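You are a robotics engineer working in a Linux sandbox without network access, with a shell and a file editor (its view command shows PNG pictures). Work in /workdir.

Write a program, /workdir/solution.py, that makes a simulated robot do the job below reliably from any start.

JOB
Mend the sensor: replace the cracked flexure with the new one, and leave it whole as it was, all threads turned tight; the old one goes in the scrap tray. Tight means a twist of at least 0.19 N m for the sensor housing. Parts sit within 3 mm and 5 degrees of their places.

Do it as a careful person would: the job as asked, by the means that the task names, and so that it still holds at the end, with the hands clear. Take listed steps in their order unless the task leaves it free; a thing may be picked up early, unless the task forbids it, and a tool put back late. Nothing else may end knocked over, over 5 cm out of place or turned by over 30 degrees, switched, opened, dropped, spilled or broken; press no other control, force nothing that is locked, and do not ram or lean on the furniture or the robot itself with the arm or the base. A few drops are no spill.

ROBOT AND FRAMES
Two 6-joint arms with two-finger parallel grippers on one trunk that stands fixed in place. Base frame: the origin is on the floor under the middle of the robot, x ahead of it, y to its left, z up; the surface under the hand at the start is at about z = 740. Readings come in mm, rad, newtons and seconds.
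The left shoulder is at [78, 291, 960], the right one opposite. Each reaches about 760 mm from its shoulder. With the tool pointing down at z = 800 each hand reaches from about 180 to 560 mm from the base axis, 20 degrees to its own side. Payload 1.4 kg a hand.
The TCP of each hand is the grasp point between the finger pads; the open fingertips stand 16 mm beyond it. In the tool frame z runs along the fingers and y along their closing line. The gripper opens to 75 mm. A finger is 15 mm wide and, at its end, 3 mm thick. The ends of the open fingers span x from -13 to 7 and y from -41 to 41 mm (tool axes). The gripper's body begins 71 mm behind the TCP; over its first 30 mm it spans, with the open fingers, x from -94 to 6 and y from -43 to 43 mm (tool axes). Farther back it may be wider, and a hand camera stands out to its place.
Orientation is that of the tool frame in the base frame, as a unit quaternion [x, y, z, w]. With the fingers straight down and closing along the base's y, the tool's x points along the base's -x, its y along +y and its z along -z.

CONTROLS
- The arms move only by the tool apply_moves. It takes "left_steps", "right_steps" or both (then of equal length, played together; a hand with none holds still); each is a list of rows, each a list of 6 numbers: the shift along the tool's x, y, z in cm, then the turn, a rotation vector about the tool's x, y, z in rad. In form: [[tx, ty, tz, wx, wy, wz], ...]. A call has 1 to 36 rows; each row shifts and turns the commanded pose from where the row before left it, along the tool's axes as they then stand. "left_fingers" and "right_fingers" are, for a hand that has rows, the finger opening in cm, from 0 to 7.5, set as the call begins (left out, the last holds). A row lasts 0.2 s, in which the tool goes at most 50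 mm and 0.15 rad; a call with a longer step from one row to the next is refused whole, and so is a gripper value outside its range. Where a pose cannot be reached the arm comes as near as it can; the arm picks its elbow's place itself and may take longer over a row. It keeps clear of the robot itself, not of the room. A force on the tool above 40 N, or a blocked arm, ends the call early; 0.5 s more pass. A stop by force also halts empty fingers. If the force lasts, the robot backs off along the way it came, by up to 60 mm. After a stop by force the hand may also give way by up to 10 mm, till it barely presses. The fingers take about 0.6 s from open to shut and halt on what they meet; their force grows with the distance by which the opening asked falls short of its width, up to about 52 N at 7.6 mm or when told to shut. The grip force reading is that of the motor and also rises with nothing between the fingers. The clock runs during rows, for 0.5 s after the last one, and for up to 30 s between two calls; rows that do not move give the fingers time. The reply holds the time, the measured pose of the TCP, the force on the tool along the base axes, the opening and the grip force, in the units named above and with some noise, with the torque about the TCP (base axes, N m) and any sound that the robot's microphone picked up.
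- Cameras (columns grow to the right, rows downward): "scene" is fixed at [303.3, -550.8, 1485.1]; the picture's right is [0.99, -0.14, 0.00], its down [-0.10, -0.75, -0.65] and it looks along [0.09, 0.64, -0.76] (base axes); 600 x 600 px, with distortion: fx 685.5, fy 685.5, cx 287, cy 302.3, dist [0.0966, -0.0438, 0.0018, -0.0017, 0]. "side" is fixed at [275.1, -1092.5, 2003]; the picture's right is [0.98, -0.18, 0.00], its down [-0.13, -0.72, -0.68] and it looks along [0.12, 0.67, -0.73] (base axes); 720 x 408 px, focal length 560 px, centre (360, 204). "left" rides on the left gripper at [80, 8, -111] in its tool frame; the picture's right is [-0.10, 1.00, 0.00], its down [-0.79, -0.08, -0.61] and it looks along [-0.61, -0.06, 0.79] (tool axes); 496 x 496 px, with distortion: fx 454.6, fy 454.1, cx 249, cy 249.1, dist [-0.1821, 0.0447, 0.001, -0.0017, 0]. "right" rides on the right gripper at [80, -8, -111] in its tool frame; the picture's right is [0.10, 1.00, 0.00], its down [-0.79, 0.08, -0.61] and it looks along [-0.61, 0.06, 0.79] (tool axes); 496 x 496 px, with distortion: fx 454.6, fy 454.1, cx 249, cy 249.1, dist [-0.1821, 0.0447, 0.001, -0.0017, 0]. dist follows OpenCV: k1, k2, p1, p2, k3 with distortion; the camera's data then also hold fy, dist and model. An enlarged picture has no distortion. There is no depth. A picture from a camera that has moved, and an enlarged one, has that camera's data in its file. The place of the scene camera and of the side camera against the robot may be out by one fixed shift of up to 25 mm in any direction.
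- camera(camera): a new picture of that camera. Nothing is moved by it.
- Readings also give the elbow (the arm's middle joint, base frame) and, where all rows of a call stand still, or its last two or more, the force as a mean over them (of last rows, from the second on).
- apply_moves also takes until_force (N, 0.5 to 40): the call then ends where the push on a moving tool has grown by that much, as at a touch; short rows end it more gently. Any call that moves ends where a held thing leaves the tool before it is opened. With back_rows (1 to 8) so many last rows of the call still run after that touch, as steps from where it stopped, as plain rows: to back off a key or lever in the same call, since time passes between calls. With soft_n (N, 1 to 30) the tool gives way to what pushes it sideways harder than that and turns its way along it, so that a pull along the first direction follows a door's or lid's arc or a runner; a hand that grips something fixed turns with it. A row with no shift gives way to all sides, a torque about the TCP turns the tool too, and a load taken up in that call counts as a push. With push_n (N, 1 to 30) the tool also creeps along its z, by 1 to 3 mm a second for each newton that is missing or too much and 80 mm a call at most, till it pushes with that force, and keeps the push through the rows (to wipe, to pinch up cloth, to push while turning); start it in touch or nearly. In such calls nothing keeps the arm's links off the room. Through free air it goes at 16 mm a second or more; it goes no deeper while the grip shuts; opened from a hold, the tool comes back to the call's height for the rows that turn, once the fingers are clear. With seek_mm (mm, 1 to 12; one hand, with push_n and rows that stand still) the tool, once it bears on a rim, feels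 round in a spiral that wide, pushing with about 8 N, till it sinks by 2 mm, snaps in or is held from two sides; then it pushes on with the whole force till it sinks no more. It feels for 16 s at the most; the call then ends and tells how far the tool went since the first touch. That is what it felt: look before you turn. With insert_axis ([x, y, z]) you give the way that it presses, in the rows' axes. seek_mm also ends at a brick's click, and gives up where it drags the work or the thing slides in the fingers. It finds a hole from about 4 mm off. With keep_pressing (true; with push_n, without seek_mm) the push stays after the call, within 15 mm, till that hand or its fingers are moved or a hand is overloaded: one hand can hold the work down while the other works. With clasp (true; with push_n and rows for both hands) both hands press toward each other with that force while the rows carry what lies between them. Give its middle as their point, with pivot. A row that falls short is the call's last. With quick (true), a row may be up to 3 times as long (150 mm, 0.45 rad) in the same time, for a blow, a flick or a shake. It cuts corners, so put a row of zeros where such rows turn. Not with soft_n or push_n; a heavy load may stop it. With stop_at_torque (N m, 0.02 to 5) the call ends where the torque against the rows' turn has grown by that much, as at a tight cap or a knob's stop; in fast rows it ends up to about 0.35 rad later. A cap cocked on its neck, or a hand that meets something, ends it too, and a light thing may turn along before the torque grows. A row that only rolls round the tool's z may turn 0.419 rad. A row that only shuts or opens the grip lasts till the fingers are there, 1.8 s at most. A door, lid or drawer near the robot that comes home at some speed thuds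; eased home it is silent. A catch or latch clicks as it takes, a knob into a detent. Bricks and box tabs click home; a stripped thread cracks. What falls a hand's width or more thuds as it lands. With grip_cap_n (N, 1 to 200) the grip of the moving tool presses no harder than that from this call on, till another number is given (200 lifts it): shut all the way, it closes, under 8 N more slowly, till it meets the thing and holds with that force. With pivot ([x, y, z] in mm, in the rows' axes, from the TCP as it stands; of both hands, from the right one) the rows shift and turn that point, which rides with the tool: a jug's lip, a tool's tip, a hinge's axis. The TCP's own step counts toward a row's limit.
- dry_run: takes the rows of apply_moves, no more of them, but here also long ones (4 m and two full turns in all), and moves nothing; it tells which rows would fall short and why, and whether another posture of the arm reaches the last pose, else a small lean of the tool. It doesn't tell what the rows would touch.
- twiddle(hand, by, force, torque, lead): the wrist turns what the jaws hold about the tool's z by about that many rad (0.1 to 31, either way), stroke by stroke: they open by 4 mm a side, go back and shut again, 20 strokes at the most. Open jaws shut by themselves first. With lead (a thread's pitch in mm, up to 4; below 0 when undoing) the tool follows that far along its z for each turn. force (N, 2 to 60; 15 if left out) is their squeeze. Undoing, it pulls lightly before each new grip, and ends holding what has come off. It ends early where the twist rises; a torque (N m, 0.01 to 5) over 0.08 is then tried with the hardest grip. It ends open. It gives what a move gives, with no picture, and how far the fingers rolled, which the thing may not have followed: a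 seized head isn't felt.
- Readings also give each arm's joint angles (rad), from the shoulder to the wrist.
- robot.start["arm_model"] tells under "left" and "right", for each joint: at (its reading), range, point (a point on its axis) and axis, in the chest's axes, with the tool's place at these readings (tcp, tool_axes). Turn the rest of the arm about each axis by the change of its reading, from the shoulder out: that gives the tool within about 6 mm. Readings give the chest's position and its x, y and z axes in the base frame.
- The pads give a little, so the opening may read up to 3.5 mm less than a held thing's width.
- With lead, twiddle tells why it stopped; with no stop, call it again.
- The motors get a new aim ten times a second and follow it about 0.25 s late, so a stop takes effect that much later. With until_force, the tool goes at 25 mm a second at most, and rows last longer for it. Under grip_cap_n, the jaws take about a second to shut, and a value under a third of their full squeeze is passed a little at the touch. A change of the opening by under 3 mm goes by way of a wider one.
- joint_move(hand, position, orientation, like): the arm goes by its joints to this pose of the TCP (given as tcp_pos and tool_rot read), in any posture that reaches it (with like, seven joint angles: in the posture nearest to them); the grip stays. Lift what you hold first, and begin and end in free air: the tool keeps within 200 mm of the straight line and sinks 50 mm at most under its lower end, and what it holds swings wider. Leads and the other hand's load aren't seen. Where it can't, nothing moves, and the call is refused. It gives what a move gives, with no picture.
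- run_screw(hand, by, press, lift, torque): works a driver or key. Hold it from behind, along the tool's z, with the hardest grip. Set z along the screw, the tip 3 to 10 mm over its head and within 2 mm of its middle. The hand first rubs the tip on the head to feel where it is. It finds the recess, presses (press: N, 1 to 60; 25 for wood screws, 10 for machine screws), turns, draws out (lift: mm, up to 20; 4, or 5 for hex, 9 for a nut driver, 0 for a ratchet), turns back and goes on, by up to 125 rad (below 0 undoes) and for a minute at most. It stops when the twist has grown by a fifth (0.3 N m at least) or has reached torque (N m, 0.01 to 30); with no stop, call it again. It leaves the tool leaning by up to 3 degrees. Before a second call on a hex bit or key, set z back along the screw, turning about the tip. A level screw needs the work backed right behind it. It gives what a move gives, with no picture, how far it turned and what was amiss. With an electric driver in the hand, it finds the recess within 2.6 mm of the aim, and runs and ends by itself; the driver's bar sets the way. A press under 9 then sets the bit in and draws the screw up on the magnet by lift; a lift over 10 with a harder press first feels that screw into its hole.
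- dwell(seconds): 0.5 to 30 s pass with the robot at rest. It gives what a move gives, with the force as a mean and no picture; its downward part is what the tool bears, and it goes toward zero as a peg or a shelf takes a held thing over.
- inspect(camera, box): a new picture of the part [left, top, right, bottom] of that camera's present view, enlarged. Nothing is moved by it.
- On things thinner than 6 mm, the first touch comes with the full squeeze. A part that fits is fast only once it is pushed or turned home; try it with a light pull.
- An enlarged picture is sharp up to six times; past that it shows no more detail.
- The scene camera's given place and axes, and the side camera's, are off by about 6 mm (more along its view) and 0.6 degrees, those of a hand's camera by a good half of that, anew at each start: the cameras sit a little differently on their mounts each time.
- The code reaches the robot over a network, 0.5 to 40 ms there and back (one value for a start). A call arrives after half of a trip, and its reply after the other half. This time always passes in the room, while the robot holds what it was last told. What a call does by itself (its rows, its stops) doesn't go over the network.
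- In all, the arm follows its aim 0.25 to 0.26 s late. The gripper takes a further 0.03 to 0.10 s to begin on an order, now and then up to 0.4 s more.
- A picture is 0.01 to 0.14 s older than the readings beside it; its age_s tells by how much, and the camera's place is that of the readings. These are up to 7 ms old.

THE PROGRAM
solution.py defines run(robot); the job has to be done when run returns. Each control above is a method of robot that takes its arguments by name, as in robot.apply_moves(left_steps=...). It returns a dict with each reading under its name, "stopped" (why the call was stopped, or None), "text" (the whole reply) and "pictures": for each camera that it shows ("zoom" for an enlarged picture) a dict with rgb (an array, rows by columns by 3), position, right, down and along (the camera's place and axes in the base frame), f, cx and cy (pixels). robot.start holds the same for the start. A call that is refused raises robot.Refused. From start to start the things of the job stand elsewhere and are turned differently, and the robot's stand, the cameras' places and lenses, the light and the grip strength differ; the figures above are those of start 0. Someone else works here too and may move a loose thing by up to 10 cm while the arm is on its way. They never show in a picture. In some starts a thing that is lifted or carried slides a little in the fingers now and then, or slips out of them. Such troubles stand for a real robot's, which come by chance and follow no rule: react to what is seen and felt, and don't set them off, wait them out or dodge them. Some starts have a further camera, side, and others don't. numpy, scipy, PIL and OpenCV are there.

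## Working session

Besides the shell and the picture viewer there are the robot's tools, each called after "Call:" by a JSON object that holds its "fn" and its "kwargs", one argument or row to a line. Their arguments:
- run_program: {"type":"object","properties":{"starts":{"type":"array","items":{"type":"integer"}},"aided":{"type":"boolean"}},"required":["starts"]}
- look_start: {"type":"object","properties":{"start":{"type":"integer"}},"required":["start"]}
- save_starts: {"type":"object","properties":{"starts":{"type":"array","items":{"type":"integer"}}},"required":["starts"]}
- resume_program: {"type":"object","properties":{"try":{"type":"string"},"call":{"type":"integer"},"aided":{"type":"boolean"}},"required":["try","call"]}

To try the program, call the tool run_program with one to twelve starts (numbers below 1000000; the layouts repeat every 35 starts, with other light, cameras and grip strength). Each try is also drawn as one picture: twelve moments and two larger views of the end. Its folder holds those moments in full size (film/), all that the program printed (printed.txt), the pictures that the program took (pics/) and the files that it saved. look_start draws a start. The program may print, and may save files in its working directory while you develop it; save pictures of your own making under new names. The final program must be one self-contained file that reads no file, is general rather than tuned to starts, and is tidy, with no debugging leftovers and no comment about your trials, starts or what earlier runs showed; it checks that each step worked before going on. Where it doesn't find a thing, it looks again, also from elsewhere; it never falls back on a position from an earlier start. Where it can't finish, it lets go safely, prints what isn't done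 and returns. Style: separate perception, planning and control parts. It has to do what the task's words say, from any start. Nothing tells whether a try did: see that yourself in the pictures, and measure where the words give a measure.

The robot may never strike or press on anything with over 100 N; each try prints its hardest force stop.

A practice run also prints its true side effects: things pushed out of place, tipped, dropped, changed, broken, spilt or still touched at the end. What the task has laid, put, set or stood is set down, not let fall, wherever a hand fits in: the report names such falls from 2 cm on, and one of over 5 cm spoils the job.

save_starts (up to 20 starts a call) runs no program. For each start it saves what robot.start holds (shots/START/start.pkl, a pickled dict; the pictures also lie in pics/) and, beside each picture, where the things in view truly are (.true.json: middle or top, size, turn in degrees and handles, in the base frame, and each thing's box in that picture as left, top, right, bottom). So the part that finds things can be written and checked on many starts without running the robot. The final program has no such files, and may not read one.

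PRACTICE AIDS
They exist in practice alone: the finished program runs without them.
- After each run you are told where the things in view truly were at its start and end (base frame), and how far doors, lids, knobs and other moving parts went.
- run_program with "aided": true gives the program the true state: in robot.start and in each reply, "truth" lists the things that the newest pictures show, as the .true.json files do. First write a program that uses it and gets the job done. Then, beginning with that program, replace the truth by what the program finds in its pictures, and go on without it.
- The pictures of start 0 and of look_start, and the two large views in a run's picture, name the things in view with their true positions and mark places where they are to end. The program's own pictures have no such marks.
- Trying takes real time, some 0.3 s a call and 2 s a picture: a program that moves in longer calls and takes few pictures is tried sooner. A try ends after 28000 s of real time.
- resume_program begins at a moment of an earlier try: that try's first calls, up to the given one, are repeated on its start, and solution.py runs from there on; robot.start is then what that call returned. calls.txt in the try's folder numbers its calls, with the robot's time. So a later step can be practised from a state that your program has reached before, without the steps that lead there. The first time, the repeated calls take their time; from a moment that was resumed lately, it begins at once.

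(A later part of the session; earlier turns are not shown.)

```bash
cd /workdir; ./b.sh; wc -l src/*.py solution.py; cat b.sh; cat src/a_geometry.py src/b_parts.py
```

```text
2505 solution.py
   331 src/a_geometry.py
   133 src/b_parts.py
   585 src/c_vision.py
   219 src/d_control.py
   384 src/e_planning.py
   304 src/f_scout.py
   469 src/g_job.py
    82 src/z_debug.py
  2505 solution.py
  5012 total
#!/bin/bash
# ./b.sh [state.pkl]  : development build;  ./b.sh final : tidy build
cd /workdir
if [ "$1" = final ]; then cat src/[a-y]_*.py | grep -v '#D$' | sed 's/  #F$//' > solution.py
else cat src/[a-z]_*.py | grep -v '#F$' > solution.py; [ -n "$1" ] && echo "RESUME = '/workdir/$1'" >> solution.py; [ -n "$INJ" ] && echo "INJECT = $INJ" >> solution.py; fi
python -m py_compile solution.py && wc -l solution.py; python -m pyflakes solution.py 2>/dev/null | head
"""Mend the force sensor: take it apart, swap the flexure, put it together again.

Lengths are in mm, angles in rad, poses are 4 x 4 matrices. The work frame is the
robot's base frame, pinned to the sensor's base plate as the hand cameras see it.
"""
import collections
import copy
import itertools

import cv2
import numpy as np
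from scipy.spatial.transform import Rotation


class Trouble(Exception):
    """A step did not work; weight tells how much of the robot's patience that uses up."""

    weight = 1.0


class Missing(Trouble):
    """A long search has not turned a thing up."""

    weight = 3.0


class NoWay(Trouble):
    """A move was planned, but the arm cannot make it."""

    weight = 0.5


MISHAPS = (Trouble, ValueError, IndexError, cv2.error)  # the last three: a picture or a way that defies reckoning


# ======================================================================== geometry

UP = np.array([0.0, 0.0, 1.0])
MIDDLE = np.array([400.0, 0.0, 800.0])  # of the space that the hands work in


def rot(w):
    return Rotation.from_rotvec(w).as_matrix()


def rotvec(R):
    return Rotation.from_matrix(R).as_rotvec()


def pose(p=(0, 0, 0), R=np.eye(3)):
    T = np.eye(4)
    T[:3, :3], T[:3, 3] = R, p
    return T


def upright(p, yaw=0.0):
    return pose(p, rot(yaw * UP))


def inv(T):
    return pose(-T[:3, :3].T @ T[:3, 3], T[:3, :3].T)


def apply(T, points):
    return np.asarray(points, float) @ T[:3, :3].T + T[:3, 3]


def unit(v):
    return v / np.maximum(np.linalg.norm(v, axis=-1, keepdims=True), 1e-12)


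def norm(v):
    return float(np.linalg.norm(v))


def wrap(angle, period=2 * np.pi):
    return (angle + period / 2) % period - period / 2


def yaw_of(T):
    return np.arctan2(-T[..., 0, 1], T[..., 1, 1])


def lean_of(T):
    return np.arccos(np.clip(T[2, 2], -1, 1))


def apart(A, B):
    """Level distance between two poses."""
    return norm(A[:2, 3] - B[:2, 3])


def raised(T, dz):
    return pose(dz * UP) @ T


def at_height(T, z):
    return raised(T, z - T[2, 3])


def levelled(T, pivot):
    """T, set upright by a turn about its point pivot."""
    return upright(apply(T, pivot), yaw_of(T)) @ pose(-np.array(pivot, float))


def backed(T, distance):
    """The tool pose T, drawn back along the fingers."""
    return T @ pose(-distance * UP)


def spun(T, angle):
    """T, turned about its own z."""
    return T @ upright((0, 0, 0), angle)


def offset(A, B):
    """Shift and turn that lead from pose A to pose B, in the work frame's axes."""
    return np.r_[B[:3, 3] - A[:3, 3], rotvec(B[:3, :3] @ A[:3, :3].T)]


def displaced(T, d):
    T = np.array(T, float)
    T[..., :3, 3] += d[..., :3]
    T[..., :3, :3] = rot(d[..., 3:]) @ T[..., :3, :3]
    return T


def closeness(poses, T, shift, turn):
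    """From 1 for poses that equal T towards 0 for those that differ by much more than this shift or turn."""
    shifts, turns = poses[:, :3, 3] - T[:3, 3], rotvec(poses[:, :3, :3] @ T[:3, :3].T)
    return np.exp(-((shifts / shift) ** 2 + (turns / turn) ** 2).sum(1))


def line(A, B, pace, turn=0.12, least=1):
    """Poses along the straight way from A to B: at least so many, and at most pace mm and turn rad apart."""
    way = offset(A, B)
    count = int(np.ceil(max(1, least, norm(way[:3]) / pace, norm(way[3:]) / turn)))
    return [displaced(A, way * k / count) for k in range(1, count + 1)]


def tool_pose(p, yaw, pitch=0.0):
    """Fingers down, closing line level; pitch leans the fingertips away from the camera."""
    return pose(p, rot(yaw * UP) @ rot([0, -pitch, 0]) @ np.diag([-1.0, 1.0, -1.0]))


def circle(radius, count):
    a = (np.arange(count) + 0.5) * 2 * np.pi / count
    return radius * np.c_[np.cos(a), np.sin(a), 0 * a]


def slab(start, way, low, high):
    way = np.where(np.abs(way) < 1e-9, 1e-9, way)
    a, b = (low - start) / way, (high - start) / way
    return np.minimum(a, b), np.maximum(a, b)


def across(points, out, eye):
    """Normals of a level edge that are square to the line of sight; out is its normal in the level."""
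    N = unit(np.cross(np.cross(UP, out), points - eye))
    return N * np.sign((N * out).sum(1))[:, None]


class Box:
    """A flat block with rounded edges."""

    def __init__(self, low, high, bevel=0.0):
        self.low, self.high, self.bevel = np.array(low, float), np.array(high, float), bevel
        self.top = self.high[2]

    def beside(self, points):
        """Level distance of points from the solid, below zero within its outline."""
        x, y = (np.maximum(self.low[k] - points[..., k], points[..., k] - self.high[k]) for k in (0, 1))
        return np.hypot(np.maximum(x, 0), np.maximum(y, 0)) + np.minimum(np.maximum(x, y), 0)

    def entry(self, eye, ways, grow=0.0):
        """Where each ray eye + t * way enters the solid (inf if it misses)."""
        a, b = slab(eye, ways, self.low - grow, self.high + grow)
        return np.where(a.max(1) < b.min(1), a.max(1), np.inf)

    def outline(self, eye, step=2.5):
        """Points and outward normals of the outline as seen from eye."""
        low, high, points, normals = self.low + self.bevel, self.high - self.bevel, [], []
        for k, sign in itertools.product((0, 1), (-1, 1)):
            along = np.arange(self.low[1 - k] + 2, self.high[1 - k] - 1.99, step)
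            P = np.zeros((len(along), 3))
            P[:, 1 - k], P[:, k] = along, high[k] if sign > 0 else low[k]
            P[:, 2] = low[2] if (eye[k] - P[0, k]) * sign > 0 else high[2]
            N = across(P, np.tile(sign * np.eye(3)[k], (len(P), 1)), eye)
            points.append(P + self.bevel * N)
            normals.append(N)
        return np.vstack(points), np.vstack(normals)


class Cylinder:
    """An upright cylinder."""

    def __init__(self, radius, low, high, xy=(0, 0)):
        self.radius, self.low, self.high, self.xy = radius, low, high, np.array(xy, float)
        self.top = high

    def shifted(self, dz):
        return type(self)(self.radius, self.low + dz, self.high + dz, self.xy)

    def hull(self, grow=0.0):
        rim = circle(self.radius + grow, 16)
        return np.vstack([rim + [*self.xy, self.low - grow], rim + [*self.xy, self.high + grow]])

    def beside(self, points):
        return np.hypot(points[..., 0] - self.xy[0], points[..., 1] - self.xy[1]) - self.radius

    def entry(self, eye, ways, grow=0.0):
        o = eye[:2] - self.xy
        A, B = np.maximum((ways[:, :2] ** 2).sum(1), 1e-12), ways[:, :2] @ o
        D = B * B - A * (o @ o - (self.radius + grow) ** 2)
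        root = np.sqrt(np.maximum(D, 0))
        a, b = slab(eye[2], ways[:, 2], self.low - grow, self.high + grow)
        a, b = np.maximum(a, (-B - root) / A), np.minimum(b, (root - B) / A)
        return np.where((D > 0) & (a < b), a, np.inf)

    def rims(self):
        """Heights of the round edges that are wide enough to be seen."""
        return (self.high - 0.2, self.low + 0.2) if self.radius > 3 else ()

    def sides(self, eye, step=2.0):
        """Points and outward normals of the two straight outlines."""
        o = eye[:2] - self.xy
        z = np.arange(self.low + 1, self.high - 0.99, step) if norm(o) > 1.05 * self.radius else np.zeros(0)
        half = np.arccos(min(1.0, self.radius / max(norm(o), 1e-9)))
        a = np.repeat(np.arctan2(o[1], o[0]) + np.array([-half, half]), len(z))
        N = np.c_[np.cos(a), np.sin(a), 0 * a]
        return N * self.radius + np.c_[np.tile(self.xy, (len(a), 1)), np.tile(z, 2)], N


class Ball(Cylinder):
    """The ball that fills a cylinder as high as it is wide."""

    @property
    def centre(self):
        return np.r_[self.xy, self.low + self.radius]

    def entry(self, eye, ways, grow=0.0):
        t = ways @ (self.centre - eye) / (ways ** 2).sum(1)
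        depth = (self.radius + grow) ** 2 - ((eye + t[:, None] * ways - self.centre) ** 2).sum(1)
        return np.where(depth > 0, t - np.sqrt(np.abs(depth) / (ways ** 2).sum(1)), np.inf)

    def rims(self):
        return ()

    def sides(self, eye, step=1.0):
        way = unit(eye - self.centre)
        level = unit(np.cross(UP + 1e-6, way))
        N = circle(1.0, int(2 * np.pi * self.radius / step)) @ np.array([level, np.cross(way, level), way])
        return self.centre + self.radius * N, N


def in_sight(points, eye, solids, grow=0.0, reach=1.0):
    """Which points no solid hides; with reach=inf, which have none behind them either."""
    free = np.ones(len(points), bool)
    for solid in solids:
        free &= solid.entry(eye, points - eye, grow) >= reach
    return free


class Chain:
    """Kinematics of one arm."""

    def __init__(self, start, side):
        model = start["arm_model"][side]
        chest = pose(start["chest position"], np.array(start["chest axes"]).T)
        self.used = [k for k, axis in enumerate(model["axis"]) if norm(axis) > 0.5]
        self.at, self.limits = np.array(model["at"])[self.used], np.array(model["range"])[self.used]
        self.points = apply(chest, np.array(model["point"])[self.used])
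        self.axes = unit(np.array(model["axis"])[self.used] @ chest[:3, :3].T)
        self.tool = chest @ pose(model["tcp"], rot(rotvec(np.array(model["tool_axes"]).T)))
        self.sense, self.shoulder = np.sign(self.axes[0, 2]), self.points[0]

    def forward(self, q):
        """Tool axes, tool place and Jacobian for each row of joint angles."""
        R, shift, axes, points = np.tile(np.eye(3), (len(q), 1, 1)), np.zeros((len(q), 3)), [], []
        for k in range(6):
            axes.append(R @ self.axes[k])
            points.append(R @ self.points[k] + shift)
            R = R @ rot((q[:, k] - self.at[k])[:, None] * self.axes[k])
            shift = points[-1] - R @ self.points[k]
        p, axes, points = R @ self.tool[:3, 3] + shift, np.stack(axes, 1), np.stack(points, 1)
        jacobian = np.concatenate([np.cross(axes, p[:, None] - points), axes], 2).transpose(0, 2, 1)
        return R @ self.tool[:3, :3], p, jacobian

    def bearing(self, points):
        way = points - self.shoulder
        return np.arctan2(way[..., 1], way[..., 0])

    def inverse(self, poses, near=None):
        """Joint angles for each pose, and how far they miss it."""
        if near is None:
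            bearing = self.bearing(poses[:, :3, 3])
            q = np.tile([0, 0.7, 1.3, 1.1, 1.57, 0], (len(poses), 1))
            q[:, 0], q[:, 5] = self.sense * bearing, self.sense * wrap(bearing - yaw_of(poses))
        else:
            q = np.maximum(near, np.where(np.arange(6) == 2, 0.4, -np.inf))
        weight = np.array([1, 1, 1, 200, 200, 200.0])
        for _ in range(9 if near is None else 4):
            R, p, J = self.forward(q)
            turn = rotvec(poses[:, :3, :3] @ R.transpose(0, 2, 1))
            miss, J = np.c_[poses[:, :3, 3] - p, turn] * weight, J * weight[:, None]
            J[q[:, 2] <= 0.3, :, 2] = 0  # the elbow is as straight as it may get
            Jt = J.transpose(0, 2, 1)
            step = np.linalg.solve(Jt @ J + 30 * np.eye(6), Jt @ miss[..., None])[..., 0]
            q += step / np.maximum(1, np.abs(step).max(1, keepdims=True) / 0.4)
            q[:, 2] = np.maximum(q[:, 2], 0.3)
        return q, np.linalg.norm(miss, axis=1)

    def between(self, A, B, pace):
        """Poses from A to B, with all joints turning evenly."""
        ends = np.array([A, B])
        first, last = self.inverse(ends, self.inverse(ends)[0])[0]
        R, p, _ = self.forward(np.linspace(first, last, int(np.abs(last - first) @ [400, 400, 300, 250, 200, 80] / pace / 1.5) + 2))
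        return np.array([A, *map(pose, p[1:-1], R[1:-1]), B])

    def margin(self, q):
        """Distance of the nearest joint from its limit, or of the elbow from nearly straight."""
        low = np.where(np.arange(6) == 2, 0.4, self.limits[:, 0])
        return np.minimum(q - low, self.limits[:, 1] - q).min(1)

    def sensitivity(self, q):
        """How offsets of the joints, of the tool and of the arm's foot displace the tool."""
        R, p, J = self.forward(q)
        tool, foot = np.zeros((len(q), 6, 6)), np.tile(np.eye(6), (len(q), 1, 1))
        tool[:, :3, :3] = tool[:, 3:, 3:] = R
        foot[:, :3, 3:] = np.cross(np.eye(3), p[:, None] - MIDDLE).transpose(0, 2, 1)
        return np.concatenate([J, tool, foot], 2)


# =========================================================================== things

TABLE = 740.0
PIN_SPACING = 19.7
PIN_TOP = 76.0
THREAD_LENGTH, LEAD = 4.6, 1.5 / (2 * np.pi)  # LEAD: the housing's rise for each rad


def round_mark(radius, z, xy=(0, 0)):
    """Points and outward normals of a level circle."""
    out = circle(1.0, int(np.clip(radius * 3, 14, 80)))
    return out * radius + [*xy, z], out


def polygon_mark(corners, z, step=1.8):
    """Points and outward normals of a level polygon whose corners go round to the left."""
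    corners, points, normals = np.c_[corners, np.full(len(corners), z)], [], []
    for a, b in zip(corners, np.roll(corners, -1, 0)):
        count = max(1, int(norm(b - a) / step))
        points.append(a + (np.arange(count)[:, None] + 0.5) / count * (b - a))
        normals.append(np.tile(unit(np.cross(b - a, UP)), (count, 1)))
    return np.vstack(points), np.vstack(normals)


def joined(marks):
    return np.vstack([m[0] for m in marks]), np.vstack([m[1] for m in marks])


def rectangle(x, y, centre=(0, 0)):
    return np.array([(x, y), (-x, y), (-x, -y), (x, -y)]) + centre


class Part:
    """A part of the sensor, with its origin in the middle of its underside.

    seat is its height over the table when fitted, body the cylinder that the fingers take,
    tip how high over the origin the fingertips end, marks the edges on the body's ends.
    """

    def __init__(self, name, seat, colour, body, marks, tip, more=(), pinned=False):
        self.name, self.seat, self.colour, self.body, self.tip, self.pinned = name, seat, colour, body, tip, pinned
        self.solids, self.marks = [body, *more], marks
        self.height, self.middle = max(solid.high for solid in self.solids), (body.low + body.high) / 2 * UP

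    @property
    def prone(self):
        """The part's pose on its side, with its body over the origin and its foot towards x."""
        foot = min(self.solids, key=lambda solid: solid.low)
        slope = np.arctan2(self.body.radius - foot.radius, foot.high)
        return pose(self.body.radius * UP) @ self.tilted(slope - np.pi / 2)

    def tilted(self, angle):
        """The part's pose with its middle at the origin, turned about y."""
        return pose(R=rot([0, angle, 0])) @ pose(-self.middle)

    def overturned(self, T):
        """The pose T with top and underside changed over."""
        return T @ pose(self.middle) @ self.tilted(np.pi)


def ring(name, seat, colour, height, bore, pattern=(), tip=3.0):
    holes = [(bore, (0, 0)), (2.65, (0, -PIN_SPACING)), (2.65, (0, PIN_SPACING))]
    marks = [round_mark(radius, z, xy) for z in (0, height) for radius, xy in holes]
    marks += [polygon_mark(corners, height) for corners in pattern]
    return Part(name, seat, colour, Cylinder(25.15, 0, height), marks, tip, pinned=True)


WINDOW = np.array([(7.3, 1.9), (14.6, 1.9), (10.6, 10.6), (1.9, 14.6), (1.9, 7.3)])
WINDOWS = [WINDOW @ rot(k * np.pi / 2 * UP)[:2, :2] for k in range(4)]
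GAUGES = [rectangle(2, 3, centre) for centre in rectangle(10.5, 5)]

OLD = ring("cracked flexure", 32, "warm", 12, 4.45, WINDOWS)
NEW = ring("new flexure", 32, "pale", 12, 4.45, WINDOWS)
SPACER = ring("brass spacer", 44, "warm", 10, 14.0, tip=4.5)
GAUGE = ring("gauge board", 54, "green", 12, 7.2, GAUGES)
CLAMP = ring("pressure ring", 66, "plain", 10.4, 14.0)
HOUSING = Part("housing", 24, "blue", Cylinder(29.3, 0, 58.3), [round_mark(5.6, 58.3), round_mark(26, 0)], tip=31.5)
RUBY = Ball(3.7, 84.1, 91.5)
STYLUS = Part("stylus", 36, "ruby", Cylinder(9, 46.4, 62), [], tip=48,
              more=[Cylinder(4, 0, 46.4), Cylinder(2, 62, 84.5), RUBY])
AS_FOUND = [OLD, SPACER, GAUGE, CLAMP, HOUSING, STYLUS]
MENDED = [NEW, SPACER, GAUGE, CLAMP, HOUSING, STYLUS]

# The base's frame lies on the table, with y through its two tabs and its two pins, and x away from the robot.
PLATE = [Box((-50, -50, 0), (50, 50, 11.8), 0.9), Box((-11.85, 45, 0), (11.85, 72.65, 3.7), 0.6),
         Box((-11.85, -72.65, 0), (11.85, -45, 3.7), 0.6)]
PLATE_OUTLINE = [(50, -50), (50, 50), (12, 50), (12, 72.5), (-12, 72.5), (-12, 50),
                 (-50, 50), (-50, -50), (-12, -50), (-12, -72.5), (12, -72.5), (12, -50)]
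COLLAR = Cylinder(29.2, 12, 24)
BOSS = Cylinder(25.5, 24, 31.6)
PINS = [Cylinder(2, 32, PIN_TOP - 2, (0, side * PIN_SPACING)) for side in (-1, 1)]

TRAY_FLOOR, TRAY_WALL = 4.0, 25.0
TRAY = [Box((-55, -55, 0), (55, 55, TRAY_FLOOR)),
        Box((-55, -55, 0), (-51, 55, TRAY_WALL)), Box((51, -55, 0), (55, 55, TRAY_WALL)),
        Box((-55, -55, 0), (55, -51, TRAY_WALL)), Box((-55, 51, 0), (55, 55, TRAY_WALL))]
SPARES = Box((-85, -45, 0), (85, 45, 6))
SOCKET, SOCKET_BORE = Cylinder(8.5, 6, 36, (45, 0)), 4.9


def stacked(parts, origin):
    """The solids and marks of parts that sit as in the sensor, measured from the height origin."""
    if HOUSING in parts:
        parts = parts[parts.index(HOUSING):]
    solids = [solid.shifted(part.seat - origin) for part in parts for solid in part.solids]
    marks = [(P + (part.seat - origin) * UP, out) for part in parts for P, out in part.marks]
    return solids, marks


class Pile:
    """One part, or several on top of each other.

    T is the pose of the lowest (None while it is lost), depth how far the pile must rise to come free of
    what it sits in, hints the sites where it may be if lost. A fallen pile may lie anyhow.
    """

    def __init__(self, parts, T, depth=0.0, hints=(), fallen=False):
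        self.parts, self.foot, self.T, self.depth = list(parts), parts[0], T, depth
        self.hints, self.fallen, self.misses = list(hints), fallen, 0
        self.solids, self.marks = stacked(self.parts, self.foot.seat)
        self.height = max(solid.high for solid in self.solids)
        self.width = 2 * self.foot.body.radius
        self.opening = min(75.0, self.width + (12 if fallen else 16))
        self.name = " + ".join(part.name for part in parts)

    def place_of(self, part):
        """The pose of a part in the pile's frame."""
        return pose((part.seat - self.foot.seat) * UP)

    def hull(self, grow=0.0):
        return np.vstack([solid.hull(grow) for solid in self.solids])
```

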